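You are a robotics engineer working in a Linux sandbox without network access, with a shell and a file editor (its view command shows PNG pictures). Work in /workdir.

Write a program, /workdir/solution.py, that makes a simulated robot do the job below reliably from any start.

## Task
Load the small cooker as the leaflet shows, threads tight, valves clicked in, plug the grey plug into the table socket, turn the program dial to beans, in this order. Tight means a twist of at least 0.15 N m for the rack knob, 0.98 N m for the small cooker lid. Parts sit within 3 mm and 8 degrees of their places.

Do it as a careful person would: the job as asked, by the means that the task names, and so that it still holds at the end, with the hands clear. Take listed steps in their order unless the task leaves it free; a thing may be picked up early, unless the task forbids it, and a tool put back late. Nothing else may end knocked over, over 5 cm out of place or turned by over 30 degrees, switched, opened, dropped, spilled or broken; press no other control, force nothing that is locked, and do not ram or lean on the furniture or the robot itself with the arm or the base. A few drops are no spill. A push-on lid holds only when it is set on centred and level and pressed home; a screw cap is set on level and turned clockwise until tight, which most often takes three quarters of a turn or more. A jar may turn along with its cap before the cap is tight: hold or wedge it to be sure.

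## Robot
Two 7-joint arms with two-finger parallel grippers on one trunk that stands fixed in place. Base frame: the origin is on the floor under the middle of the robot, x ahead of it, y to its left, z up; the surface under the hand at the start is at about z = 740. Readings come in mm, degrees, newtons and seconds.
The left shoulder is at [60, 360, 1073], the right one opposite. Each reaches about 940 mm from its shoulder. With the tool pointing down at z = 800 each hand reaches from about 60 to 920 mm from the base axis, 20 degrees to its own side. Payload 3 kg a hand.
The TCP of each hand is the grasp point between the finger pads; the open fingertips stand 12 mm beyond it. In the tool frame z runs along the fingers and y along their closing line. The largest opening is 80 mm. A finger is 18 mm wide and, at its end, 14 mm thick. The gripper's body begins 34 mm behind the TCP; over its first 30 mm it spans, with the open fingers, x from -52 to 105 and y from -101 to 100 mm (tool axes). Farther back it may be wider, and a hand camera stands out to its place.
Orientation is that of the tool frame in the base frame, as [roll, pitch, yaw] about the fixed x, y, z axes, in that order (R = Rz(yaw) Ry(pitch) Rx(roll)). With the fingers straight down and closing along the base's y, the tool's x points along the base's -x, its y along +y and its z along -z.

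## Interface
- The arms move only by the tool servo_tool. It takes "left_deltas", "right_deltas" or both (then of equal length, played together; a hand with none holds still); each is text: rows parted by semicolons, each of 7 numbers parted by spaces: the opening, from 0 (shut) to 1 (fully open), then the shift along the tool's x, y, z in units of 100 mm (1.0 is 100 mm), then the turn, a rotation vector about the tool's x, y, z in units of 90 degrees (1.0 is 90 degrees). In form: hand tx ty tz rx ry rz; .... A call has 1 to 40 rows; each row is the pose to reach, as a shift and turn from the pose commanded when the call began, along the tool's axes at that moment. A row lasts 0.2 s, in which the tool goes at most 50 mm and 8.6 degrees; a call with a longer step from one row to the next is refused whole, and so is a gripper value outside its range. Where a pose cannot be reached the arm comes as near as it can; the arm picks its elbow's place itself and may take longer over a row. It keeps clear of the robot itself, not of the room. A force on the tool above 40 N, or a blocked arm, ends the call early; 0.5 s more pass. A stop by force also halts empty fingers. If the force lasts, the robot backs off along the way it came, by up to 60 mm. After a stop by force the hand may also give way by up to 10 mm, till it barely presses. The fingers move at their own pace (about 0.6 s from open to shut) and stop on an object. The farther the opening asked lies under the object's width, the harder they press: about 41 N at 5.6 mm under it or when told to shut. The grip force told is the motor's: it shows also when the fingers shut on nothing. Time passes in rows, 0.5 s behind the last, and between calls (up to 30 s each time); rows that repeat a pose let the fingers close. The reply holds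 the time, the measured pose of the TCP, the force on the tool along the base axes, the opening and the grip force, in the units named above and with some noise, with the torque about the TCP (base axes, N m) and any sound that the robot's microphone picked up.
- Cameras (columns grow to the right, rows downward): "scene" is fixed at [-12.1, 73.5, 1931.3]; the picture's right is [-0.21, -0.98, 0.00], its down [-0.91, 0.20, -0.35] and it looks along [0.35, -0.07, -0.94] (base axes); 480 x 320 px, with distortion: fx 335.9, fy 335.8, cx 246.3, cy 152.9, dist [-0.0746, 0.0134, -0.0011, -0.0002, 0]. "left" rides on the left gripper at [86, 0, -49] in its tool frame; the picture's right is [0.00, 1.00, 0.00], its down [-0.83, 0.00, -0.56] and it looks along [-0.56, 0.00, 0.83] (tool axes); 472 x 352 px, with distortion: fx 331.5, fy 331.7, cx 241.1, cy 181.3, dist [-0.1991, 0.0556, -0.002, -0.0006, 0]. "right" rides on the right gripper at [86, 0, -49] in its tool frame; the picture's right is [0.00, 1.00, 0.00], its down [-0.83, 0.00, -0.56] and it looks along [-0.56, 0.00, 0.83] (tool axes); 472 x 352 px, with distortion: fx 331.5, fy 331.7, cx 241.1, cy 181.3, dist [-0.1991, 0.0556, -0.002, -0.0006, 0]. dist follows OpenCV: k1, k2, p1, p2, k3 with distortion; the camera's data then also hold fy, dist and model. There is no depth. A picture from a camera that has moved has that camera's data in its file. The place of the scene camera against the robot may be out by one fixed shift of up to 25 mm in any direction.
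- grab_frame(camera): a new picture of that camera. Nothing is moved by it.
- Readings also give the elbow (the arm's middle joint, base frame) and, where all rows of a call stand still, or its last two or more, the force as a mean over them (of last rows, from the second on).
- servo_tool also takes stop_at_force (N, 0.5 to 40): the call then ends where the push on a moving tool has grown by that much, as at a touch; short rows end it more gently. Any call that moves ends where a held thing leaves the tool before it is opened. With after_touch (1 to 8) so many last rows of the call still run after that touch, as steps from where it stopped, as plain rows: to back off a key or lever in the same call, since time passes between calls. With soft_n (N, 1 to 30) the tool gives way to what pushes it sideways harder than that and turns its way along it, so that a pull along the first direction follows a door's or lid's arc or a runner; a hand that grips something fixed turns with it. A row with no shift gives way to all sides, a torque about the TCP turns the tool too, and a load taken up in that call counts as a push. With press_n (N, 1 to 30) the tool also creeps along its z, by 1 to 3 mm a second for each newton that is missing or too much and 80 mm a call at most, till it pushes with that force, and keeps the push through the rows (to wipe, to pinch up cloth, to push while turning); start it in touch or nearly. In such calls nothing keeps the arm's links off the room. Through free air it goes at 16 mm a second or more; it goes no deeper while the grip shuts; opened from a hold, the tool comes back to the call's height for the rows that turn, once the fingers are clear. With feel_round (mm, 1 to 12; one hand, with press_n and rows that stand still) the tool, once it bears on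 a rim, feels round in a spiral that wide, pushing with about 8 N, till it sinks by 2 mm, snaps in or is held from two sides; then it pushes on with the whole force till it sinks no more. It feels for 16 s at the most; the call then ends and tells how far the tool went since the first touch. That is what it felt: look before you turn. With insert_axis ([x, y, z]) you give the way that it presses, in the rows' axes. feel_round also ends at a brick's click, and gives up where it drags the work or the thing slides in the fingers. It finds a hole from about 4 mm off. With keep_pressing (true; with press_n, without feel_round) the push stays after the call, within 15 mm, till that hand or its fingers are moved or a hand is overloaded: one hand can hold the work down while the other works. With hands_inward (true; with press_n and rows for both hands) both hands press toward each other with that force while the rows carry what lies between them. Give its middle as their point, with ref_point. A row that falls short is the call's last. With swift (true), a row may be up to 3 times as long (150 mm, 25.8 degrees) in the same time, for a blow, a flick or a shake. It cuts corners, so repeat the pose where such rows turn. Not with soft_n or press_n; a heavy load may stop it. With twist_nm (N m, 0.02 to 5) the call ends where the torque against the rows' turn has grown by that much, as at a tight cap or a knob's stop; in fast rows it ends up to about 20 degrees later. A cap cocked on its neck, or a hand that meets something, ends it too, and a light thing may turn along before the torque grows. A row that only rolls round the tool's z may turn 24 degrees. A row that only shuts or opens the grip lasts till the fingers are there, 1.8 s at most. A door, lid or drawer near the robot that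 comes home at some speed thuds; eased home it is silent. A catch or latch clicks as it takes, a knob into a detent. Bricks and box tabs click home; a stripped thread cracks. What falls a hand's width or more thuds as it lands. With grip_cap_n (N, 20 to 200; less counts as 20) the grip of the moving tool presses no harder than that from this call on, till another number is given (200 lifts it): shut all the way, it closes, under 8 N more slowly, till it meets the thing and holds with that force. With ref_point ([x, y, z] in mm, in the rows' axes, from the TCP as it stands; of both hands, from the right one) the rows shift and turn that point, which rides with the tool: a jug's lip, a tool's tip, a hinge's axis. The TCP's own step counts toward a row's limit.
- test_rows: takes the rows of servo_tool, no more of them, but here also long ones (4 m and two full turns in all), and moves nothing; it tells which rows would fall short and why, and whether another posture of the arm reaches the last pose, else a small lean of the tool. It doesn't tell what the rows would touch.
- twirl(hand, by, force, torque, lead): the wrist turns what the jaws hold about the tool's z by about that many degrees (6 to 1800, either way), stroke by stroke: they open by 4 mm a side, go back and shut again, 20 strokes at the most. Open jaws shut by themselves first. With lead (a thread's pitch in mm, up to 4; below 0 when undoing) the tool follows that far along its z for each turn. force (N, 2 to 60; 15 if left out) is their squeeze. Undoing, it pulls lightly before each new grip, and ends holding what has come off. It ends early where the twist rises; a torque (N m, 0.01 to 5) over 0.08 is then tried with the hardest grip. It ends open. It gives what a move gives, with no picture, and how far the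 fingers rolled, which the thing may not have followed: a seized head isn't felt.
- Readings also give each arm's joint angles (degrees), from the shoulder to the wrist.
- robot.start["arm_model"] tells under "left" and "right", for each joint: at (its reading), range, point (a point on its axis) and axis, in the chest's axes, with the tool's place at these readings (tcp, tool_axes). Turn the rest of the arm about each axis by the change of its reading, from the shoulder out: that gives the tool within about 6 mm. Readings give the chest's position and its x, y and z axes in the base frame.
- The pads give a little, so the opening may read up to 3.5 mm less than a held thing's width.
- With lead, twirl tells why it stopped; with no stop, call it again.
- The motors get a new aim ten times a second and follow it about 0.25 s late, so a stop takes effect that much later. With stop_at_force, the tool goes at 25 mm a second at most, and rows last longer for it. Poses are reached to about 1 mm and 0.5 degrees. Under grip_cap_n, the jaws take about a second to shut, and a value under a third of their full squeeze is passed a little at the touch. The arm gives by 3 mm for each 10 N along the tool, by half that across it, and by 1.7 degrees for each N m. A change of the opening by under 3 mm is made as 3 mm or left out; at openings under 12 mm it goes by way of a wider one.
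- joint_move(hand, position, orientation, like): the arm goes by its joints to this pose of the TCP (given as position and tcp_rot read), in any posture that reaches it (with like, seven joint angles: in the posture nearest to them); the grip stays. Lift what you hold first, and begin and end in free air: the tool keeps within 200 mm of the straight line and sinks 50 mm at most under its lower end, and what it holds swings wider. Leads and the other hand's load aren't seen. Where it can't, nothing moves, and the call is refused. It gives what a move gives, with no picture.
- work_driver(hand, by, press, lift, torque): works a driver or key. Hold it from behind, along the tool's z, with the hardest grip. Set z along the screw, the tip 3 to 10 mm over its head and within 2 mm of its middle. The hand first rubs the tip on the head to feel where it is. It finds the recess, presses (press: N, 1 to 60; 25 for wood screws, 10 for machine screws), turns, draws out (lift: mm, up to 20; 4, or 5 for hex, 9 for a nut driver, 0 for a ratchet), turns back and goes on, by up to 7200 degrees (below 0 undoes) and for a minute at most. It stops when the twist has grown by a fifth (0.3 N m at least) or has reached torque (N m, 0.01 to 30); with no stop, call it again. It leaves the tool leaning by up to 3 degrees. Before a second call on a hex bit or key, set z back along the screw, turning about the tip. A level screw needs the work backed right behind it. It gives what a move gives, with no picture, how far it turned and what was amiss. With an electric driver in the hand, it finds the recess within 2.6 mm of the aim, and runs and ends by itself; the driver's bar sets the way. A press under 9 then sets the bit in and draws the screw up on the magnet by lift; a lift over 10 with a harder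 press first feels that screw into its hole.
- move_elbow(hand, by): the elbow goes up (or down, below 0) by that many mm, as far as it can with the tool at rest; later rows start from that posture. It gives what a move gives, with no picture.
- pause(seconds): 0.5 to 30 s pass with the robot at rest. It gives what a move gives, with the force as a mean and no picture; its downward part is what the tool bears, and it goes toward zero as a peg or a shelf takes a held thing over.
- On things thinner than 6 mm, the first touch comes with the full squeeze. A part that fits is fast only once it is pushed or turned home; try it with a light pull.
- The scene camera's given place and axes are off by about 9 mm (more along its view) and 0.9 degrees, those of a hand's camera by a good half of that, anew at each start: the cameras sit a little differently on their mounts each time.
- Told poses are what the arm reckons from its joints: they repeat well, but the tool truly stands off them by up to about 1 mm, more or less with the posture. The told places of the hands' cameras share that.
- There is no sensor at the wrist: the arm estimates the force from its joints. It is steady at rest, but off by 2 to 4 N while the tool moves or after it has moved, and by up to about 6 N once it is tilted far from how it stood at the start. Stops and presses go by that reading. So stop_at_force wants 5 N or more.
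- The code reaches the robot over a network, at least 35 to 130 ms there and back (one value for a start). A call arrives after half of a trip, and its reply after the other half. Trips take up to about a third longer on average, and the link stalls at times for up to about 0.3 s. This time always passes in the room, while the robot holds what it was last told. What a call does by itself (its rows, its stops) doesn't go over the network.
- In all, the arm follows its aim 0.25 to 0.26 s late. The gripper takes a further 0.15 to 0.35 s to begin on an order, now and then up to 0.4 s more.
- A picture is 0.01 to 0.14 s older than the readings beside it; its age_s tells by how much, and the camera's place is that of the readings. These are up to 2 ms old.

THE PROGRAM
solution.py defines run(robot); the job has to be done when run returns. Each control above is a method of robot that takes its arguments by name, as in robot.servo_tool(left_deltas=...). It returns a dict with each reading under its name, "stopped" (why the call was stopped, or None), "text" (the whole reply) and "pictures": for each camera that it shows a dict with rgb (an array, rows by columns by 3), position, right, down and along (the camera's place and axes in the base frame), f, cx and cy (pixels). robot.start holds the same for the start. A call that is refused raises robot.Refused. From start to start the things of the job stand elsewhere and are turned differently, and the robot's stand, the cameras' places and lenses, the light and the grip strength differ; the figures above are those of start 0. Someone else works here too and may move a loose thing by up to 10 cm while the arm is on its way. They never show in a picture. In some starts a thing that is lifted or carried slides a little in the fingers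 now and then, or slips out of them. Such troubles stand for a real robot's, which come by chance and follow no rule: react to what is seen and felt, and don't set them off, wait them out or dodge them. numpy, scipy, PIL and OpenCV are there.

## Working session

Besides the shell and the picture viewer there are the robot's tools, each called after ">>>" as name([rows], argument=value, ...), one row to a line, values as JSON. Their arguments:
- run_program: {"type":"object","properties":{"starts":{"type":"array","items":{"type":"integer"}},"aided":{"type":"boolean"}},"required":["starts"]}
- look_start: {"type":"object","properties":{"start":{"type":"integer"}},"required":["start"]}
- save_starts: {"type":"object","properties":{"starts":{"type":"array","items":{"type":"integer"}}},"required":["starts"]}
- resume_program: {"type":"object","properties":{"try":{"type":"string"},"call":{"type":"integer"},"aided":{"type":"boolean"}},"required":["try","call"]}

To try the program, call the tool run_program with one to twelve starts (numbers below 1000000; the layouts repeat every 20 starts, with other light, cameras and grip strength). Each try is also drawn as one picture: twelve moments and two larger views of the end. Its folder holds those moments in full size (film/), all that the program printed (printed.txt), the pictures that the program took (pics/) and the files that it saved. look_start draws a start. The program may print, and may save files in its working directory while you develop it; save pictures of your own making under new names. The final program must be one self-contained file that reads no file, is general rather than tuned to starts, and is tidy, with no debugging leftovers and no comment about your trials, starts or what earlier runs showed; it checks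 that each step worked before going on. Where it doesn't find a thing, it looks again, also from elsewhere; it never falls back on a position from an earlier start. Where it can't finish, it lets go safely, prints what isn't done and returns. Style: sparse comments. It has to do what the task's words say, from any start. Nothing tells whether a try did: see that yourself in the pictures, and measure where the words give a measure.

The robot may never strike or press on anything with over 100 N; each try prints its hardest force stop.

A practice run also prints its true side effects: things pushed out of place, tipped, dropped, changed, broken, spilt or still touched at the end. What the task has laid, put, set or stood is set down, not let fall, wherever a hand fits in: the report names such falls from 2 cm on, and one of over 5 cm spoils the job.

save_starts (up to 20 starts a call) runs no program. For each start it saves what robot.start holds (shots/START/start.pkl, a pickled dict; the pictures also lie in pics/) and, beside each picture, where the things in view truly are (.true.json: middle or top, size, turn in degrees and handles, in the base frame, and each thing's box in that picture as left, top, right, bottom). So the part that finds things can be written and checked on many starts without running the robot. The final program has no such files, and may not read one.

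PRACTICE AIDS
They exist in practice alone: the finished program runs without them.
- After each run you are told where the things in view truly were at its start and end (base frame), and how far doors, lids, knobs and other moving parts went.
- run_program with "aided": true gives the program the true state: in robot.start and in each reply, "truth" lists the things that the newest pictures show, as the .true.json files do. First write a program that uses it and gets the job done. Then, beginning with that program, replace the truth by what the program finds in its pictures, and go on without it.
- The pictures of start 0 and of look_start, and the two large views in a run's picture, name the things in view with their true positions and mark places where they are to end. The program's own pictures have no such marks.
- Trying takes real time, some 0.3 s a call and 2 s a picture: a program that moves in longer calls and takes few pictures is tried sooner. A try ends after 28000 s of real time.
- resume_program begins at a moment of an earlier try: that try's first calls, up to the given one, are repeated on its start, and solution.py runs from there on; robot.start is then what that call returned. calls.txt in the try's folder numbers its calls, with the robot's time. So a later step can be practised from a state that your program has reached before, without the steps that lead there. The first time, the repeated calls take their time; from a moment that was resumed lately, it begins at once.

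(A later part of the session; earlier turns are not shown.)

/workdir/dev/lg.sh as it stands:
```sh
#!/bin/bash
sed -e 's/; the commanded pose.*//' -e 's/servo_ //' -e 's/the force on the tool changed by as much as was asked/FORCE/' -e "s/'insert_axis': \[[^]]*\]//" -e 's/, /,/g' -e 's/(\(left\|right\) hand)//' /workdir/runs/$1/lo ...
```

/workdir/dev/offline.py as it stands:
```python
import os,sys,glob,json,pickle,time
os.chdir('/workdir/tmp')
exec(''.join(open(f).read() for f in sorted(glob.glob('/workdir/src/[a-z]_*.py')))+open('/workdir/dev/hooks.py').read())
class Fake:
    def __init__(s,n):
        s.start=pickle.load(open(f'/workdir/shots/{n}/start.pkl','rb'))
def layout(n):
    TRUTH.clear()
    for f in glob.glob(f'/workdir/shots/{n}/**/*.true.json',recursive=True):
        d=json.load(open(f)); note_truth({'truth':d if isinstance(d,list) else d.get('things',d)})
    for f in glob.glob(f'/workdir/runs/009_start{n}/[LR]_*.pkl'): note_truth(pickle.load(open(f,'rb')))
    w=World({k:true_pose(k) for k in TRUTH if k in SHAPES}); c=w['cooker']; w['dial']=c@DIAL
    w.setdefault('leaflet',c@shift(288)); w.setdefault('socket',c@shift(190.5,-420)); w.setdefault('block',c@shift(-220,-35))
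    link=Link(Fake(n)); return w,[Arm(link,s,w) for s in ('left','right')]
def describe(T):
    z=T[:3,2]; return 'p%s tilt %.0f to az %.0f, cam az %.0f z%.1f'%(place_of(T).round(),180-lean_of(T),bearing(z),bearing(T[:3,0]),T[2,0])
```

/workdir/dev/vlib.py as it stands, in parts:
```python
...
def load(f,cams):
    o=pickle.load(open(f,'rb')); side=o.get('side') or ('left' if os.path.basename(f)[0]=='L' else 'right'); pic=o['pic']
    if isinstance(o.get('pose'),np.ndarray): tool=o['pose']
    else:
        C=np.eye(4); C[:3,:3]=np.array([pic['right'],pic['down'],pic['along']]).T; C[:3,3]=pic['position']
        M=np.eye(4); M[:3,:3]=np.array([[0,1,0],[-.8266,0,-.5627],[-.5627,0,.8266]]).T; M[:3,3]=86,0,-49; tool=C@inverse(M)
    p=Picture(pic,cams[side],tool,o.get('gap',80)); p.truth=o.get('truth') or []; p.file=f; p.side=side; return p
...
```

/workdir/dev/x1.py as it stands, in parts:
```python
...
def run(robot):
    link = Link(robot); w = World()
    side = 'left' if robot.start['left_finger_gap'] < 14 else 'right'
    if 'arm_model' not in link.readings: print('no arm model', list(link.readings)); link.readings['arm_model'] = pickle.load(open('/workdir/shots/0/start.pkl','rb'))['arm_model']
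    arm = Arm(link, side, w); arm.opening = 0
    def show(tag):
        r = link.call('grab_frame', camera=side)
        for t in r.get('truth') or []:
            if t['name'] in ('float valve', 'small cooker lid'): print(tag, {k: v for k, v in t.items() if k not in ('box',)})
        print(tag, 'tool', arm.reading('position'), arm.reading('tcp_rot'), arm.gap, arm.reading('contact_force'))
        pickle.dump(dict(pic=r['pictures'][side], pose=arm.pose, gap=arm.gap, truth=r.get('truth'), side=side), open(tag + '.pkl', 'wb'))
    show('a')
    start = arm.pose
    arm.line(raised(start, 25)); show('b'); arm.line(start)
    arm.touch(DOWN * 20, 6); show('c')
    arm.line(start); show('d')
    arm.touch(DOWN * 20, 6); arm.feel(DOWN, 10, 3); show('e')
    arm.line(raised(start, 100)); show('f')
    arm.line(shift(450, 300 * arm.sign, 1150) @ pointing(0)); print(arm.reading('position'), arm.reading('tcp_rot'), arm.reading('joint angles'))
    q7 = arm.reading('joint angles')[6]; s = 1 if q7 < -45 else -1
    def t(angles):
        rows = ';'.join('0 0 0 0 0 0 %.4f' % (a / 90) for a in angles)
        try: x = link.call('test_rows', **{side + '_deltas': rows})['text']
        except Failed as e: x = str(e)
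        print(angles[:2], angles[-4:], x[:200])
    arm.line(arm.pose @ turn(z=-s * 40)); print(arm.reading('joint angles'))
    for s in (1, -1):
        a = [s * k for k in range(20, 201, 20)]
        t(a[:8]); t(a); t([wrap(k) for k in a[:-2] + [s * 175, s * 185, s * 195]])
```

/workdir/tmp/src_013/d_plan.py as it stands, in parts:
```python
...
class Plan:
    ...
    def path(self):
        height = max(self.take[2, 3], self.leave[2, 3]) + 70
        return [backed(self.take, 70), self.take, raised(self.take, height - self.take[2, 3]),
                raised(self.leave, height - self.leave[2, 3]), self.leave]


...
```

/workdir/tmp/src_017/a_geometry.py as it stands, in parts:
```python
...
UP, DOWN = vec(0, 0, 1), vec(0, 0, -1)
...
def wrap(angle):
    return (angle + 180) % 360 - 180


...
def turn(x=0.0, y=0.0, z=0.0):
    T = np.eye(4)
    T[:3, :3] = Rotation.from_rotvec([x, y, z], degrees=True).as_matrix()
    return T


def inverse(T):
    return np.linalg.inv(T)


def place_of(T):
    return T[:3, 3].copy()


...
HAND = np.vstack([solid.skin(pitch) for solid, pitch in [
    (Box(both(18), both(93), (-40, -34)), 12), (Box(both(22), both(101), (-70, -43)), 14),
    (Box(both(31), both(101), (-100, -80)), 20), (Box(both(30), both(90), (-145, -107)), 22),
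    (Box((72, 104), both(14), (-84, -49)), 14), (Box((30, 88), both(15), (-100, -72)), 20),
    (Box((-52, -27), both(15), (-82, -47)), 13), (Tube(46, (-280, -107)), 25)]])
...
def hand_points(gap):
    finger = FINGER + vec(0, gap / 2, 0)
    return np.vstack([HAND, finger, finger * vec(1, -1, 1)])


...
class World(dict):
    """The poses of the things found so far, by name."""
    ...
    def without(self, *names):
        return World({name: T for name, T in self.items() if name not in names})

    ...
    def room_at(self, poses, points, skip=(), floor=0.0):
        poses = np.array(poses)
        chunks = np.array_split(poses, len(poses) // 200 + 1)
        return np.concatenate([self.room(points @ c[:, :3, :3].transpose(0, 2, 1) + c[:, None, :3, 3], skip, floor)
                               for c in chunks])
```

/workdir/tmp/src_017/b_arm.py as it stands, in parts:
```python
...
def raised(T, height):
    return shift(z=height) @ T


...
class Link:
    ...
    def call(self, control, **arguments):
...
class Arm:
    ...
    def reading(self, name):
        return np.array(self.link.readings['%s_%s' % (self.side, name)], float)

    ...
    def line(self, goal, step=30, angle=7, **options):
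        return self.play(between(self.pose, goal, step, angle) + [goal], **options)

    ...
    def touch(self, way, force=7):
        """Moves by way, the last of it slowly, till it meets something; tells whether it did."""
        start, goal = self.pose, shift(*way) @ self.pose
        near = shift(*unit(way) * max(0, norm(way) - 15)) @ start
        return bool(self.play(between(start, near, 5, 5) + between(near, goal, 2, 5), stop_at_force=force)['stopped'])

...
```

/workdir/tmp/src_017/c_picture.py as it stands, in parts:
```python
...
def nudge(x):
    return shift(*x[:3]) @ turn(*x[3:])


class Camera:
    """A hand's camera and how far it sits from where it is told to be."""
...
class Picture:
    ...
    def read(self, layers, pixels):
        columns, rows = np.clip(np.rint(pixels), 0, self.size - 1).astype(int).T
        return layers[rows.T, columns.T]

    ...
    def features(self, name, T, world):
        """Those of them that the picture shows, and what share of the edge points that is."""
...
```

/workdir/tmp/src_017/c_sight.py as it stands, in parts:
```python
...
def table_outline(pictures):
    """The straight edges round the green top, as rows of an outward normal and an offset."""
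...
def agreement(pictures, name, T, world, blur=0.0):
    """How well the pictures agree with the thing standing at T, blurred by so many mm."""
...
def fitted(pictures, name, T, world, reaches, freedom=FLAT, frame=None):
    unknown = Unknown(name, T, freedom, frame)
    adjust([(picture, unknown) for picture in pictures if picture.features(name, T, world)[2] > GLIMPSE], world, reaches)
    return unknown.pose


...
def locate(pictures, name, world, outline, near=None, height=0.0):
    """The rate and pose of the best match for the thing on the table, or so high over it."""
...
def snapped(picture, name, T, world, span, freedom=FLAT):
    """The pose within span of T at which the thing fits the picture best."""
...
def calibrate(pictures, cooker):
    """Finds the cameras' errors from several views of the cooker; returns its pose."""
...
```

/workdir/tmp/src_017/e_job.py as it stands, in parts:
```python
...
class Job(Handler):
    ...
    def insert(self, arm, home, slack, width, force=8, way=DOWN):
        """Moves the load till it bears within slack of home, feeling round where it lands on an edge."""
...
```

```bash
cd /workdir && python - <<'EOF'
s=open('dev/x1.py').read()
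i=s.index("    q7 = arm.reading")
s=s[:i]+'''    def t(angles):
        rows = ';'.join('0 0 0 0 0 0 %.4f' % (a / 90) for a in angles)
        try: x = link.call('test_rows', **{side + '_deltas': rows})['text']
        except Failed as e: x = str(e)
        print(angles[:2], angles[-4:], x[:200])
    q7 = arm.reading('joint angles')[6]
    arm.line(arm.pose @ turn(z=100 - q7)); print(arm.reading('joint angles'))
    a = [-k for k in range(20, 241, 20)]
    t(a[:8]); t(a); t([wrap(k) for k in a[:8] + [-175, -185, -195]]); t([wrap(k) for k in a[:8] + [-177, -183, -190]])
    for angles in ([wrap(-k) for k in range(8, 241, 8)], ):
        try: print(link.call('servo_tool', **{side + '_deltas': ';'.join('0 0 0 0 0 0 %.4f' % (a / 90) for a in angles)})['stopped'], arm.reading('joint angles'))
        except Failed as e: print(e)
'''
s=s.replace("    show('a')\n","    show('a')\n").replace("arm.line(raised(start, 25)); show('b'); arm.line(start)\n    arm.touch(DOWN * 20, 6); show('c')\n    arm.line(start); show('d')\n    arm.touch(DOWN * 20, 6); arm.feel","arm.touch(DOWN * 20, 6); show('c'); arm.feel")
s=s.replace("print(tag, {k: v for k, v in t.items() if k not in ('box',)})","print(tag, t['centre'], t['tilt'], t['foot_top_z'])")
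open('dev/x1.py','w').write(s)
EOF
cat src/a_geometry.py src/b_arm.py dev/x1.py > solution.py; cat runs/018_start61/printed.txt | head -5; dev/lg.sh 017_start61 250 | grep -B4 -A3 "40 N" | head -14; dev/lg.sh 017_start59 220 | awk '/STEP spoon/,0' | head -60
```

```text
a {'name': 'small cooker lid', 'centre': [540.0, -24.0, 972.0], 'size': [230.0, 230.0, 92.0], 'yaw': -90.0, 'tilt': 0, 'foot_top_z': [926.0, 1018.0], 'handles': [[528.0, -24.0, 1007.0]]}
a {'name': 'float valve', 'centre': [598.0, 20.0, 1000.0], 'size': [14.0, 14.0, 24.0], 'yaw': -2.0, 'tilt': 1, 'foot_top_z': [988.0, 1012.0]}
a tool [ 604.1   23.  1011. ] [-179.9   54.8   29.2] 12.6 [-0.4 -1.1 -0.4]
b {'name': 'small cooker lid', 'centre': [540.0, -24.0, 972.0], 'size': [230.0, 230.0, 92.0], 'yaw': -90.0, 'tilt': 0, 'foot_top_z': [926.0, 1018.0], 'handles': [[528.0, -24.0, 1007.0]]}
b {'name': 'float valve', 'centre': [598.0, 19.0, 1025.0], 'size': [14.0, 14.0, 24.0], 'yaw': -2.0, 'tilt': 1, 'foot_top_z': [1012.0, 1037.0]}
#243 t602 l  p[468.8,239.3,812.8] r[179.8,-35.1,0.8] F[0.6,-1.1,0.3] M[0.06,-0.12,0.3] gap 32.4 q[-1,14,15,146,-144,18,-26] 
   look 244_float l
   REFIT float valve True rate 0.82 share 1.00 moved [-0.  -0.5  0. ] at [531.  239.6 745.9] err [ 2.   1.4 -1.1] yaw -179.2/-93 tilt 90.0/91
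#245 t603 l  p[490.5,239.4,780.9] r[179.9,-35.1,0.9] F[-1.3,-1.9,1.5] M[0.09,-0.24,0.29] gap 32.4 q[-2,22,14,141,-146,21,-25] 
#246 t606 l {'stop_at_force': 9} p[508.4,239.1,756.3] r[179.9,-35.1,0.9] F[-1.6,-0.3,0.9] M[-0.14,-0.37,0.19] gap 32.4 q[-2,28,14,137,-148,22,-25] stops so far: 1,the hardest at 40 N | stopped in row 8 : the force on the tool passed its limit at 40 N
#247 t607 l {'grip_cap_n': 200} p[508.4,239.3,756.3] r[179.9,-35.1,0.9] F[-1.3,-1.1,0.8] M[-0.08,-0.36,0.24] gap 12.6 q[-2,28,14,137,-148,22,-25] stops so far: 1,the hardest at 40 N
#248 t609 l  p[508.2,238.8,816.2] r[179.9,-35.0,0.9] F[0.2,-1.1,0.3] M[-0.02,-0.22,0.19] gap 12.6 q[-1,18,12,140,-141,15,-31] stops so far: 1,the hardest at 40 N
#250 t614 l  p[604.9,23.6,1035.6] r[-179.9,54.8,29.2] F[-2.6,-1.4,-0.5] M[-0.04,-0.27,-0.12] gap 12.6 q[21,43,-4,65,42,111,-133] stops so far: 1,the hardest at 40 N
#251 t615 l  p[604.6,23.0,1011.1] r[-179.9,54.8,29.2] F[-0.4,-1.1,-0.4] M[-0.08,-0.13,-0.14] gap 12.6 q[23,44,-6,67,43,109,-135] stops so far: 1,the hardest at 40 N
#252 t616 l {'stop_at_force': 6} p[604.8,23.0,1005.9] r[-179.8,54.8,29.3] F[-0.6,-0.1,1.0] M[-0.01,-0.27,-0.03] gap 12.6 q[23,45,-6,67,43,109,-135] stops so far: 1,the hardest at 40 N | stopped in row 4 : FORCE
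#253 t624 l {'press_n': 10,'feel_round': 3} p[601.2,19.8,998.2] r[-179.9,55.8,29.3] F[-1.8,-2.8,2.3] M[0.08,-0.26,-0.22] gap 12.6 q[22,45,-5,68,43,108,-135] the left tool went since the first touch: [-3.4,-3.4,-7.5] | stops so far: 1,the hardest at 4
#254 t626 l  p[601.2,19.8,998.2] r[-179.9,55.8,29.3] F[-1.6,-3.7,-0.5] M[0.11,-0.22,-0.24] gap 25.6 q[22,45,-5,68,43,108,-135] stops so far: 1,the hardest at 40 N
#255 t627 l  p[601.5,19.9,1068.3] r[-179.9,55.7,29.3] F[-0.2,-1.9,-0.2] M[0.07,-0.26,-0.28] gap 25.6 q[21,42,-3,63,43,114,-130] stops so far: 1,the hardest at 40 N
   look 256_float l
STEP spoon real 1639 cpu 84
PLAN spoon right 10.9 [ 492.8 -483.4  756. ] [519.2 151.5 929.6] 28
#301 t698 r  p[517.9,-126.9,1189.7] r[-179.8,30.4,-61.9] F[1.0,3.4,-0.3] M[-0.27,-0.14,0.2] gap 36.0 q[42,-7,-25,111,27,82,-106] 
#302 t699 r  p[521.0,-126.0,1189.6] r[179.9,30.8,-62.1] F[1.1,3.4,0.5] M[-0.45,-0.03,0.15] gap 36.0 q[42,-6,-25,110,28,83,-106] 
#303 t703 joint_ r  p[436.3,-482.7,1189.6] r[179.8,28.0,178.8] F[0.9,0.6,-1.0] M[0.13,0.11,-0.14] gap 36.0 q[-37,-46,13,149,26,53,-36] 
#305 t706 r  p[436.4,-482.5,862.4] r[-179.7,28.0,178.6] F[0.2,-0.7,-0.2] M[0.14,0.1,0.0] gap 36.0 q[2,3,-12,152,124,5,-131] 
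   look 306_spoon r
   REFIT spoon True rate 0.83 share 1.00 moved [0.7 0.8 0. ] at [ 598.4 -485.   746.7] err [-1.5  0.9 -0.3] yaw 178.8/179 tilt 90.0/90
#307 t707 r  p[478.8,-482.2,784.0] r[179.8,28.1,178.8] F[0.5,-0.4,-0.9] M[0.23,-0.05,-0.05] gap 36.0 q[7,22,-17,141,137,14,-141] 
#308 t709 r {'stop_at_force': 9} p[493.2,-482.9,756.3] r[-179.7,27.8,178.9] F[1.0,-0.5,-0.8] M[0.15,0.08,-0.03] gap 36.0 q[8,28,-18,136,139,16,-142] 
#309 t711 r {'grip_cap_n': 200} p[493.2,-482.9,756.3] r[-179.7,27.8,178.9] F[1.1,-0.6,-0.7] M[0.16,0.09,-0.03] gap 17.1 q[8,28,-18,136,139,16,-142] 
#310 t713 r  p[492.8,-483.3,816.4] r[-179.7,27.8,178.9] F[0.6,-0.5,0.2] M[0.13,0.12,0.04] gap 17.1 q[6,18,-14,140,129,9,-133] 
#312 t722 r  p[520.7,151.7,1009.6] r[-179.6,-62.2,-62.1] F[0.6,-3.0,1.1] M[0.2,0.26,-0.07] gap 17.1 q[93,73,-70,57,4,98,-78] 
#313 t723 r  p[518.7,151.2,1008.2] r[-179.5,-62.2,-62.1] F[1.0,-2.2,1.2] M[0.37,0.24,-0.13] gap 17.1 q[94,73,-70,58,4,97,-77] 
#314 t724 r  p[519.0,151.4,983.1] r[179.0,-62.0,-60.8] F[1.1,-2.1,0.2] M[0.2,0.08,-0.22] gap 17.1 q[93,74,-68,58,4,96,-76] 
#315 t725 r  p[519.2,152.2,982.9] r[-179.5,-62.2,-62.1] F[1.3,-2.6,0.0] M[0.17,0.22,-0.25] gap 17.1 q[93,75,-68,58,4,96,-76] 
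#316 t727 r {'stop_at_force': 6} p[519.2,152.4,976.3] r[-179.5,-62.2,-62.1] F[2.7,-1.9,2.1] M[0.24,0.47,-0.25] gap 17.1 q[93,75,-67,58,4,96,-75] stopped in row 5 : FORCE
#317 t728 r  p[519.0,152.5,982.5] r[-179.5,-62.2,-62.1] F[2.1,-1.8,-0.4] M[0.26,0.1,-0.33] gap 17.1 q[93,74,-68,58,4,96,-75] 
#318 t729 r  p[518.1,153.0,983.4] r[-179.5,-62.2,-62.1] F[2.0,-2.5,-0.7] M[0.26,0.13,-0.26] gap 17.1 q[93,74,-68,58,4,96,-75] 
#319 t730 r {'stop_at_force': 6} p[518.4,153.8,976.3] r[-179.5,-62.2,-62.1] F[1.5,-3.1,2.3] M[0.35,0.1,-0.13] gap 17.1 q[93,75,-67,57,4,96,-75] stopped in row 5 : FORCE
#320 t731 r  p[518.4,153.5,982.9] r[-179.5,-62.2,-62.1] F[1.9,-3.5,0.7] M[0.28,0.25,-0.1] gap 17.1 q[93,74,-67,57,4,96,-75] 
#321 t732 r  p[519.5,150.1,982.6] r[179.7,-62.5,-60.8] F[1.6,-3.5,0.8] M[0.43,0.19,-0.29] gap 17.1 q[94,74,-67,59,3,95,-76] 
#322 t733 r  p[520.9,149.6,983.2] r[179.8,-62.0,-61.8] F[1.3,-3.0,1.1] M[0.38,0.22,-0.17] gap 17.1 q[93,74,-67,58,4,96,-76] 
#323 t736 r {'stop_at_force': 6} p[521.7,149.6,965.3] r[-179.0,-62.1,-62.7] F[3.9,-2.3,2.5] M[0.58,-0.01,0.02] gap 17.1 q[93,75,-66,59,4,95,-74] 
#324 t739 r {'stop_at_force': 8} p[521.3,150.2,931.4] r[-178.4,-62.0,-63.1] F[3.5,-1.6,1.8] M[0.43,0.08,-0.06] gap 17.1 q[92,76,-64,59,4,93,-72] stopped in row 13 : FORCE
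#325 t740 r  p[520.0,149.0,931.1] r[-179.9,-61.9,-61.7] F[1.5,-2.7,0.1] M[0.15,0.17,-0.14] gap 31.3 q[93,76,-64,60,4,93,-72] 
#326 t742 r  p[497.3,190.5,956.0] r[179.7,-62.1,-61.5] F[0.9,-2.0,-0.6] M[0.15,0.28,-0.07] gap 31.3 q[79,83,-61,26,4,112,-71] 
   look 327_spoon r
   REFIT spoon True rate 0.71 share 0.83 moved [ 1.6 -0.4  0.4] at [525.3 142.9 825. ] err [-1.7 -0.1  0. ] yaw 118.6/28 tilt 0.0/0
STEP plug real 1726 cpu 85
#328 test r (row 2: the arm is stretched; short by 20.0 mm and 0.0 degrees; no clear posture reaches the last pose from here; it does with the tool turned by [7.0
#329 test r (row 2: the arm is stretched; short by 10.0 mm and 0.0 degrees; no clear posture reaches the last pose from here; it does with the tool turned by [7.0
#330 test r (row 2: the arm is stretched; short by 31.0 mm and 0.0 degrees; no clear posture reaches the last pose from here; it does with the tool turned by [7.0
#331 test r (row 2: the arm is stretched; short by 31.0 mm and 0.0 degrees; no clear posture reaches the last pose from here; it does with the tool turned by [7.0
#332 test r (row 2: the arm is stretched; short by 31.0 mm and 0.0 degrees; another posture of the arm reaches the last pose)
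#333 test r (row 2: the arm is stretched; short by 31.0 mm and 0.0 degrees; another posture of the arm reaches the last pose)
#334 test r (row 2: the arm is stretched; short by 30.0 mm and 0.0 degrees; another posture of the arm reaches the last pose)
#335 test r (row 2: the arm is stretched; short by 30.0 mm and 0.0 degrees; another posture of the arm reaches the last pose)
#336 test r (row 2: the arm is stretched; short by 11.0 mm and 0.0 degrees; another posture of the arm reaches the last pose)
#337 test r (row 2: the arm is stretched; short by 31.0 mm and 0.0 degrees; another posture of the arm reaches the last pose)
#338 test r (row 2: the arm is stretched; short by 33.0 mm and 0.0 degrees; another posture of the arm reaches the last pose)
#339 test r (row 2: the arm is stretched; short by 32.0 mm and 0.0 degrees; another posture of the arm reaches the last pose)
#340 test r (row 2: the arm is stretched; short by 30.0 mm and 0.0 degrees; no clear posture reaches the last pose from here; it does with the tool turned by [7.0
#341 test r (row 2: the arm is stretched; short by 31.0 mm and 0.0 degrees; no clear posture reaches the last pose from here; it does with the tool turned by [7.0
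#342 test r (row 2: the arm is stretched; short by 31.0 mm and 0.0 degrees; no clear posture reaches the last pose from here; it does with the tool turned by [7.0
#343 test r (row 2: the arm is stretched; short by 31.0 mm and 0.0 degrees; no clear posture reaches the last pose from here; it does with the tool turned by [7.0
#344 test r (row 2: the arm is stretched; short by 10.0 mm and 0.0 degrees; another posture of the arm reaches the last pose)
#345 test r (row 2: the arm is stretched; short by 31.0 mm and 0.0 degrees; another posture of the arm reaches the last pose)
#346 test r (row 2: the arm is stretched; short by 31.0 mm and 0.0 degrees; another posture of the arm reaches the last pose)
#347 test r (row 2: the arm is stretched; short by 20.0 mm and 0.0 degrees; another posture of the arm reaches the last pose)
#348 test r (row 2: the arm is stretched; short by 21.0 mm and 0.0 degrees; another posture of the arm reaches the last pose)
#349 test r (row 2: the arm is stretched; short by 30.0 mm and 0.0 degrees; another posture of the arm reaches the last pose)
#350 test r (row 2: the arm is stretched; short by 33.0 mm and 0.0 degrees; another posture of the arm reaches the last pose)
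#351 test r (row 2: the arm is stretched; short by 32.0 mm and 0.0 degrees; another posture of the arm reaches the last pose)
   REFIT socket False rate 0.00 share 0.00 moved [0. 0. 0.] at [ 778.9 -393.3  740. ] err [-1.6  0.7  0. ] yaw -0.6/0 tilt 0.0/90
   LOCATE socket 0.00 
FAILURE the socket was not found
#352 test r (row 2: the arm is stretched; short by 31.0 mm and 0.0 degrees; no clear posture reaches the last pose from here; it does with the tool turned by [7.0
#353 test r (row 2: the arm is stretched; short by 31.0 mm and 0.0 degrees; no clear posture reaches the last pose from here; it does with the tool turned by [7.0
#354 test r (row 2: the arm is stretched; short by 31.0 mm and 0.0 degrees; no clear posture reaches the last pose from here; it does with the tool turned by [7.0
```

>>> resume_program(try="017_start57", call=351, aided=true)

```text
start 57: the program ran to its end; ended at 808 s after 14 calls; force stops 0; side effects: mini pin is still touched; picture: runs/019_start57/film.png
truly, at the start (base frame, mm): small inner pot middle [625.0, 302.0, 810.0], turned -102.0 degrees; pan rack middle [334.0, 276.0, 796.0], turned -86.0 degrees; bean pan middle [581.0, 541.0, 761.0], turned 165.0 degrees; rice pan middle [339.0, 500.0, 761.0], turned 116.0 degrees; drip cup middle [302.0, -82.0, 761.0], turned 30.0 degrees; rice spoon middle [438.0, -494.0, 747.0], turned -77.0 degrees; rack knob middle [259.0, 123.0, 751.0], turned 149.0 degrees; small cooker lid middle [395.0, -289.0, 786.0], turned -54.0 degrees; steam valve middle [345.0, 107.0, 752.0], turned -54.0 degrees; grey plug middle [635.0, -394.0, 752.0], turned -90.0 degrees; table socket middle [742.0, -394.0, 787.0], turned -90.0 degrees; program dial middle [413.0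, 26.0, 827.0], turned to 0.0 degrees (shut 0.0, open 210.0); small cooker cord middle [626.0, -224.0, 748.0]; small cooker middle [538.0, 24.0, 832.0], turned -90.0 degrees; leaflet middle [828.0, 26.0, 1033.0], turned -90.0 degrees
truly, at the end (base frame, mm): small inner pot middle [540.0, 28.0, 870.0], turned -109.0 degrees; bean pan middle [541.0, 27.0, 840.0], turned 170.0 degrees; drip cup middle [302.0, -82.0, 761.0], turned 30.0 degrees; rice spoon middle [438.0, -494.0, 747.0], turned -77.0 degrees; small cooker lid middle [540.0, 26.0, 972.0], turned -90.0 degrees; steam valve middle [596.0, -10.0, 986.0], turned -57.0 degrees; float valve middle [450.0, -300.0, 1139.0], turned -16.0 degrees; grey plug middle [635.0, -394.0, 752.0], turned -90.0 degrees; table socket middle [742.0, -394.0, 787.0], turned -90.0 degrees; program dial middle [413.0, 26.0, 827.0], turned to 0.0 degrees (shut 0.0, open 210.0); small cooker cord middle [627.0, -224.0, 748.0]
truly, parts that move: program dial turns from 0 (shut) to 210 (open) degrees: 0 at the start, 0 to 0 on the way, 0 at the end
a [540.0, 26.0, 972.0] 0 [926.0, 1018.0]
a [599.0, 64.0, 1002.0] 1 [990.0, 1014.0]
a tool [ 605.    58.  1012.6] [179.9  55.3 -47.1] 12.0 [-0.7 -0.5 -2.2]
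c [540.0, 26.0, 972.0] 0 [926.0, 1018.0]
c [599.0, 64.0, 995.0] 1 [982.0, 1007.0]
c tool [ 605.7   57.5 1005.4] [179.9  55.3 -47.2] 12.0 [-1.  -0.7 -0.8]
e [540.0, 26.0, 972.0] 0 [926.0, 1018.0]
e [596.0, 64.0, 994.0] 4 [981.0, 1007.0]
e tool [ 603.5   55.4 1000. ] [-178.6   55.6  -46.3] 12.5 [ 4.4 11.9  3.4]
f [540.0, 26.0, 972.0] 0 [926.0, 1018.0]
f [598.0, 63.0, 1104.0] 3 [1092.0, 1116.0]
f tool [ 605.8   54.3 1110. ] [178.9  55.1 -46.9] 12.5 [-0.8 -1.6 -1.3]
[ 451.2 -300.3 1152.1] [-179.9    0.  -179.7] [ 23.1 -30.2 -12.  135.9  -6.4  74.   14.2]
[  6.7 -29.3   1.8 135.7   0.7  73.9  93.8]
[-20, -40] [-100, -120, -140, -160] every row is in reach
[-20, -40] [-180, -200, -220, -240] every row is in reach
[-20, -40] [-160, -175, 175, 165] right hand would fall short: row 10, 11 (row 10: joint 2, 7 at its end (1 is at the shoulder); short by 2.0 mm and 88.0 degrees; another posture of the arm reaches the last pose)
[-20, -40] [-160, -177, 177, 170] right hand would fall short: row 10, 11 (row 10: joint 2, 7 at its end (1 is at the shoulder); short by 1.0 mm and 89.0 degrees; another posture of the arm reaches the last pose)
None [  56.5  -39.1  -37.9  134.9  -23.6   78.9 -123.8]
```

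```bash
cd /workdir && python - <<'EOF'
import pickle, numpy as np, cv2
ims=[]
for r in ('018_start61','019_start57'):
    row=[]
    for t in 'ace':
        d=pickle.load(open(f'runs/{r}/{t}.pkl','rb')); im=d['pic']['rgb'][::-1,::-1]
        row.append(cv2.resize(np.ascontiguousarray(im[60:260,110:360]),None,fx=2,fy=2,interpolation=cv2.INTER_CUBIC))
    ims.append(np.hstack(row))
cv2.imwrite('tmp/m.png',np.vstack(ims)[...,::-1])
EOF
for r in runs/01[67]_start*; do r=$(basename $r); echo $r $(dev/lg.sh $r 200 | grep -E "^    cooker|REFIT cooker|REFIT lid" | sed -e 's/.*\(cooker\|lid\).*err \(\[[^]]*\]\).*/\1\2/' | tr -s ' ' ); done
```

```text
016_start46 cooker[-1.3 1. 0. ] lid[-0.3 0.5 0. ] lid[-0.4 1.3 0.5] cooker[-0.9 0.8 0. ] lid[-1.1 1. 0.5]
016_start47 cooker[1.2 0.5 0. ] lid[0.5 0.9 0. ] lid[ 1. 1.3 -0.2] cooker[1.1 0.8 0. ] lid[ 0.9 1.1 -0.2] cooker[1.3 0.9 0. ]
016_start52 cooker[0. 1.5 0. ] lid[-0.5 0.4 0. ] lid[-0.8 2. -0.3] cooker[-0.4 1.1 0. ] lid[-0.8 1.9 -0.3] cooker[-0.3 1. 0. ] cooker[-0.2 1.2 0. ]
016_start53 cooker[0.3 0.2 0. ] lid[-0.2 0.1 0. ] lid[ 0.3 0. -0.2] cooker[ 0.7 -0.2 0. ] lid[ 0.2 0.2 -0.2]
016_start54 cooker[ 0.8 -1.4 0. ] cooker[ 1.4 -1.2 0. ] cooker[ 0.8 -0.6 0. ]
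016_start55 cooker[0.5 0.3 0. ] lid[-0.4 0.5 0. ] lid[ 0.2 0.4 -0.5] cooker[0.2 0.2 0. ] lid[-0.1 0.9 -0.5]
016_start56 cooker[0.4 0.4 0. ] lid[ 0.6 -0.2 0. ] lid[ 0.7 0.9 -0.2] cooker[0.9 0.3 0. ] lid[ 0.6 0.5 -0.2]
016_start57 cooker[ 1.7 -0.9 0. ] cooker[ 1.8 -0. 0. ] cooker[ 2.1 -0.1 0. ] lid[ 2.4 -0.8 0. ] lid[ 2.7 -1.5 1.1] cooker[2.4 0.1 0. ] lid[ 1.7 -0.3 1.1] cooker[2.2 0. 0. ]
016_start58 cooker[0.5 1.8 0. ] cooker[0.4 1.4 0. ] lid[-0.2 0.9 0. ] lid[-0.1 1.5 0.3] cooker[0.3 1. 0. ] lid[-0.2 1.6 0.3]
016_start59 cooker[-1.9 0.2 0. ] lid[-1.3 -0.4 0. ] lid[-1.6 0. -0.3] cooker[-1.9 -0.5 0. ] lid[-1.5 -0.3 -0.3]
017_start54 cooker[ 1.1 -1.4 0. ] lid[ 1.3 -0.4 0. ] lid[ 1.3 -1. 0.4] cooker[ 1.4 -1. 0. ] lid[ 1. -1. 0.4]
017_start57 cooker[ 1.7 -0.8 0. ] cooker[2.1 0.1 0. ] lid[ 2. -1.1 0. ] lid[ 2.6 -1.2 1.3] cooker[2.1 0. 0. ] lid[ 1.5 -0.1 1.3] cooker[2.2 0.2 0. ] cooker[ 2.3 -0.2 0. ] cooker[ 2.2 -0.2 0. ] cooker[ 2.1 -0. 0. ]
017_start59 cooker[-2. 0.2 0. ] lid[-1.1 -0.5 0. ] lid[-1.8 -0. -0.4] cooker[-2.2 -0.6 0. ] lid[-1.8 -0.4 -0.4]
017_start60 cooker[-1.1 1.8 0. ] lid[-1. 1.8 0. ] lid[-0.8 2.2 -0.7] cooker[-1.6 1.1 0. ] lid[-1.4 2.4 -0.7]
017_start61 cooker[0. 1.7 0. ] lid[-1.1 -0.1 0. ] lid[-0.4 1.5 0. ] cooker[0.2 1.5 0. ] lid[-0.4 1.9 0. ]
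017_start62 cooker[-0.1 -0.7 0. ] lid[ 0.3 -1.6 0. ] lid[ 0.5 -1.4 0.3] cooker[-0.1 -1.3 0. ] lid[ 0.7 -0.8 0.3]
017_start63 cooker[0. 0.3 0. ] lid[0.1 0.3 0. ] lid[0.7 0.2 0.1] lid[-0.1 -0.4 0.1] lid[-0.9 0.9 0.2] cooker[0.5 0.1 0. ] lid[-0.1 0.6 0.2] cooker[0.4 0.1 0. ] cooker[0.4 0. 0. ]
017_start64 cooker[-0.9 0.6 0. ] lid[-0.5 0.1 0. ] lid[-0.8 0.2 -0.3] cooker[-0.7 0.3 0. ] lid[-0.6 0.3 -0.3]
017_start65 cooker[-0.5 -0.7 0. ] lid[-0. -1.2 0. ] lid[-0. -0.7 -0.5] cooker[-0.3 -1.1 0. ] lid[-0.2 -0.7 -0.5]
017_start66
```

View /workdir/tmp/m.png

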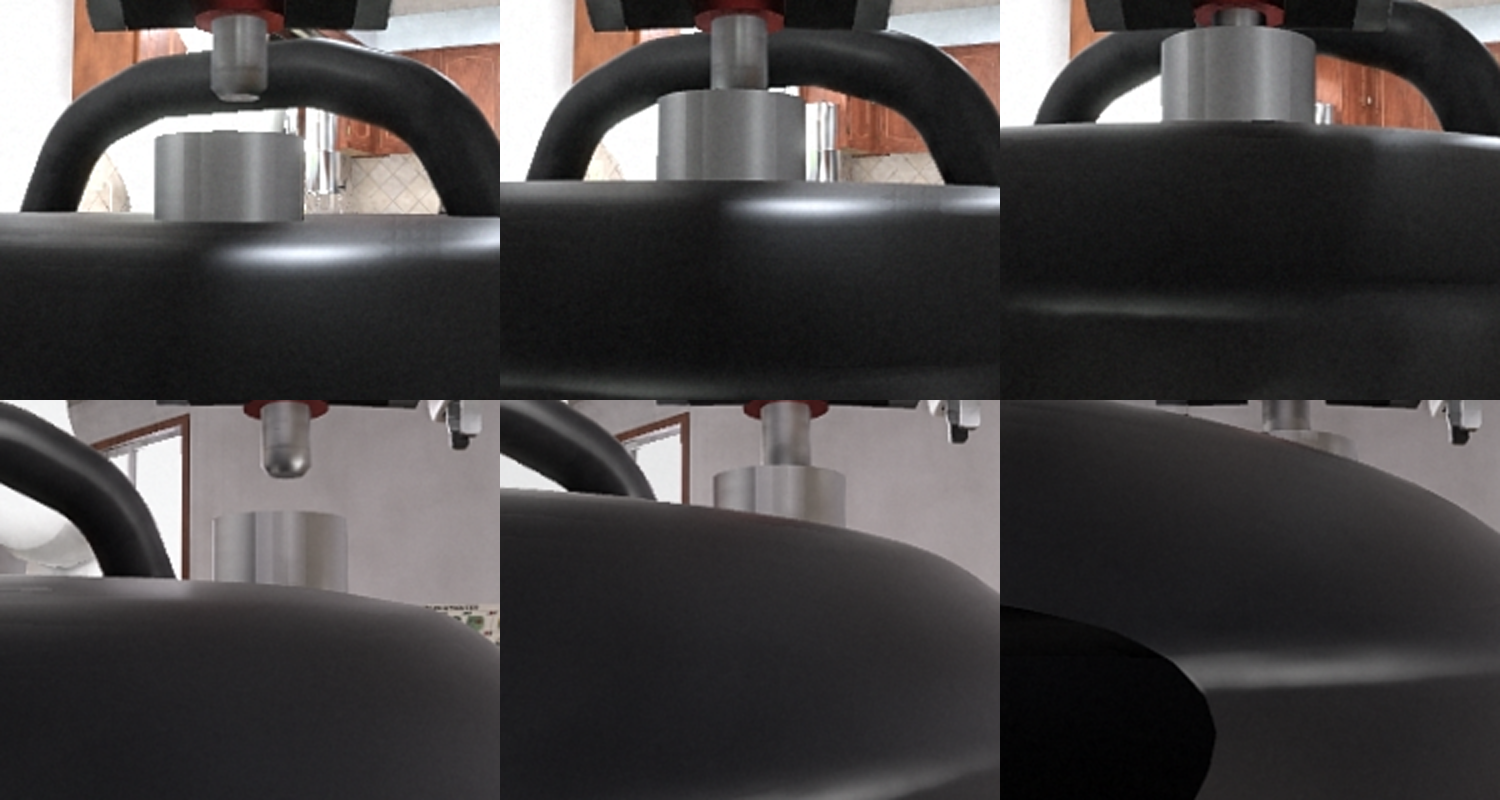

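```bash
cd /workdir && export OMP_NUM_THREADS=1 && cat src/[a-z]_*.py > tmp/sol.py && cat > dev/t20.py <<'EOF'
import sys, pickle; sys.path.insert(0,'tmp')
from sol import *
np.set_printoptions(precision=1, suppress=True)
for r, old in (('018_start61','017_start61/256_float'),('019_start57','017_start57/356_float')):
    o=pickle.load(open(f'runs/{old}.pkl','rb')); w=World(o['world']).without('float valve')
    cam=Camera(); cam.error=o['error']; cam.offset=nudge(cam.error)
    for t in 'acef':
        d=pickle.load(open(f'runs/{r}/{t}.pkl','rb')); p=Picture(d['pic'],cam,d['pose'],d['gap'])
        T=d['pose']@inverse(GRIPS['float valve'][0].tool)
        e,s,share=p.features('float valve',T,w)
        F=snapped(p,'float valve',T,w,6,(0,0,6,0,0,0)) if len(e) else T
        G=fitted([p],'float valve',F,w,(4,2),(2,2,2,0,0,0))
        tr=[x for x in d['truth'] if x['name']=='float valve']
        print(r,t,len(e),len(s),'%.2f'%share,'nominal',place_of(T),'fit',place_of(F),place_of(G),'%.2f'%agreement([p],'float valve',G,w),tr and (tr[0]['centre'][:2],tr[0]['foot_top_z'][0]),'room body %.1f fingers %.1f'%(w.room_at([d['pose']],HAND)[0],w.room_at([d['pose']],hand_points(22)[len(HAND):])[0]))
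EOF
python dev/t20.py; cat dev/t9.py
```

```text
018_start61 a 31 17 0.62 nominal [596.   18.5 989. ] fit [596.   18.5 990.4] [597.4  18.6 989.8] 0.49 ([598.0, 20.0], 988.0) room body 49.8 fingers 14.2
018_start61 c 31 17 0.62 nominal [596.6  18.6 983.7] fit [596.6  18.6 984.9] [595.7  18.  985.4] 0.40 ([599.0, 19.0], 982.0) room body 46.8 fingers 9.0
018_start61 e 12 10 0.24 nominal [593.9  15.5 976.2] fit [593.9  15.5 978.1] [594.   15.5 978.1] 0.49 ([596.0, 17.0], 976.0) room body 38.4 fingers 1.4
018_start61 f 31 17 0.62 nominal [ 596.    19.1 1088.7] fit [ 596.    19.1 1090.8] [ 596.8   19.6 1090.4] 0.48 ([598.0, 20.0], 1089.0) room body 60.0 fingers 60.0
019_start57 a 30 16 0.58 nominal [598.6  64.9 990.6] fit [598.6  64.9 990.8] [600.   63.1 990. ] 0.51 ([599.0, 64.0], 990.0) room body 13.5 fingers 14.6
019_start57 c 23 16 0.44 nominal [599.3  64.4 983.4] fit [599.3  64.4 985.3] [600.3  62.4 984.9] 0.34 ([599.0, 64.0], 982.0) room body 9.8 fingers 7.4
019_start57 e 10 10 0.19 nominal [597.3  62.6 978.1] fit [597.3  62.6 981.6] [597.   62.8 981.8] 0.46 ([596.0, 64.0], 981.0) room body 3.3 fingers 2.1
019_start57 f 31 17 0.60 nominal [ 599.1   60.9 1088. ] fit [ 599.1   60.9 1091.5] [ 598.5   61.2 1091.9] 0.54 ([598.0, 63.0], 1092.0) room body 60.0 fingers 60.0
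exec(open('/workdir/dev/offline.py').read())
for n in map(int,sys.argv[1:]):
    w,arms=layout(n); w['robot']=np.eye(4); c=w['cooker']; C=place_of(c); costs=[]; t0=time.time()
    outline=np.array([[-1,0,C[0]-310],[1,0,-C[0]-387],[0,1,-C[1]-592],[0,-1,C[1]-592]])
    lid=c@shift(z=186)@turn(z=-90); notes=[]
    goals={'pot':(c@shift(z=72),126),'rack':(c@shift(z=63)@turn(z=34),150),'bean pan':(c@shift(z=123),84),'rice pan':(c@shift(z=123),84),'knob':(c@shift(z=163),18),'lid':(lid@turn(z=36),22),'steam valve':(lid@STEAM_PIN@shift(z=-8),14),'float valve':(lid@FLOAT_SEAT@shift(z=-6.5),12),'drip cup':(c@CUP_HOLDER@shift(z=-20),28),'spoon':(c@SPOON_HOLDER@shift(z=-45),53),'plug':(w['socket']@shift(-3,0,35),26)}
    class H(Handler):
        def __init__(s): s.world,s.arms,s.done,s.shunned=w,arms,[],[]; s.sight=s; s.outline=outline
        def move_aside(s,name,p): notes.append('     aside %s %s c%.0f %s -> %s'%(name,p.arm.side,p.cost,describe(p.take),place_of(p.leave).round())); w[name]=p.leave@inverse(p.grip.tool)
    h=H()
    for name,(g,entry) in goals.items():
        if name not in w: costs.append('?'); continue
        e=Errand(name,spins(name,g),GRIPS[name],entry+25,62*(name=='lid'))
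        for _ in range(4):
            p=make_plan(w,arms,e)
            if p and p.cost<=40: break
            notes.append('   %s %s: %s'%(name,(place_of(w[name])-C)[:2].round(),p and '%s c%.1f  %s'%(p.arm.side,p.cost,describe(p.take))))
            if not h.make_room(e,p): notes.append('     NO ROOM'); break
        costs.append('%s%.0f'%(p.arm.side[0],p.cost) if p else 'NONE'); h.done.append(name)
        w[name]=lid if name=='lid' else g if name not in ('pot','rack','bean pan','rice pan') else c@shift(z=SEATED[name])
    print('start',n,C[:2],*costs,'%.0fs'%(time.time()-t0)); print(*notes,sep='\n',end='\n' if notes else '',flush=True)
```

```bash
cd /workdir && export OMP_NUM_THREADS=1 && cat dev/offline.py; cat > dev/t21.py <<'EOF'
import sys, pickle, glob, resource, time; sys.path.insert(0,'tmp')
from sol import *
np.set_printoptions(precision=1, suppress=True)
def rss(t): print(t, resource.getrusage(resource.RUSAGE_SELF).ru_maxrss//1024,'MB', '%.1f'%time.process_time())
rss('import')
r=sys.argv[1]; cams={'left':Camera(),'right':Camera()}; pics=[]
for f in sorted(glob.glob(f'runs/{r}/*_surve.pkl')):
    d=pickle.load(open(f,'rb')); pics.append(Picture(d['pic'],cams[d['side']],d['pose'],d['gap']))
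rss('pics'); w=World(robot=np.eye(4))
c=locate(pics[:8],'cooker',w,table_outline(pics[:8]))[1]; rss('cooker')
w['cooker']=calibrate(pics,c); rss('calib'); o=table_outline(pics)
for n in list(HABITS)[1:]:
    rate,T=locate(pics,n,w,o); w[n]=T; rss('%s %.2f'%(n,rate))
print([len(p.grains) for p in pics], pics[0].paints.dtype, next(iter(pics[0].grains.values())).dtype)
EOF
python dev/t21.py 017_start66
```

```text
import os,sys,glob,json,pickle,time
os.chdir('/workdir/tmp')
exec(''.join(open(f).read() for f in sorted(glob.glob('/workdir/src/[a-z]_*.py')))+open('/workdir/dev/hooks.py').read())
class Fake:
    def __init__(s,n):
        s.start=pickle.load(open(f'/workdir/shots/{n}/start.pkl','rb'))
def layout(n):
    TRUTH.clear()
    for f in glob.glob(f'/workdir/shots/{n}/**/*.true.json',recursive=True):
        d=json.load(open(f)); note_truth({'truth':d if isinstance(d,list) else d.get('things',d)})
    for f in glob.glob(f'/workdir/runs/009_start{n}/[LR]_*.pkl'): note_truth(pickle.load(open(f,'rb')))
    w=World({k:true_pose(k) for k in TRUTH if k in SHAPES}); c=w['cooker']; w['dial']=c@DIAL
    w.setdefault('leaflet',c@shift(288)); w.setdefault('socket',c@shift(190.5,-420)); w.setdefault('block',c@shift(-220,-35))
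    link=Link(Fake(n)); return w,[Arm(link,s,w) for s in ('left','right')]
def describe(T):
    z=T[:3,2]; return 'p%s tilt %.0f to az %.0f, cam az %.0f z%.1f'%(place_of(T).round(),180-lean_of(T),bearing(z),bearing(T[:3,0]),T[2,0])
import 80 MB 0.3
pics 219 MB 0.6
cooker 274 MB 3.7
calib 357 MB 10.3
leaflet 0.76 357 MB 12.5
pot 0.87 358 MB 13.8
lid 0.71 371 MB 17.1
bean pan 0.76 389 MB 17.5
rice pan 0.81 390 MB 17.9
rack 0.75 406 MB 19.7
socket 0.65 406 MB 21.0
spoon 0.91 406 MB 27.0
block 0.81 468 MB 28.4
plug 0.62 468 MB 36.6
knob 0.80 468 MB 37.5
drip cup 0.75 468 MB 42.8
steam valve 0.62 468 MB 44.4
float valve 0.45 468 MB 45.1
[10, 11, 10, 10, 10, 10, 11, 11, 10, 10, 12, 11] float32 float32
```

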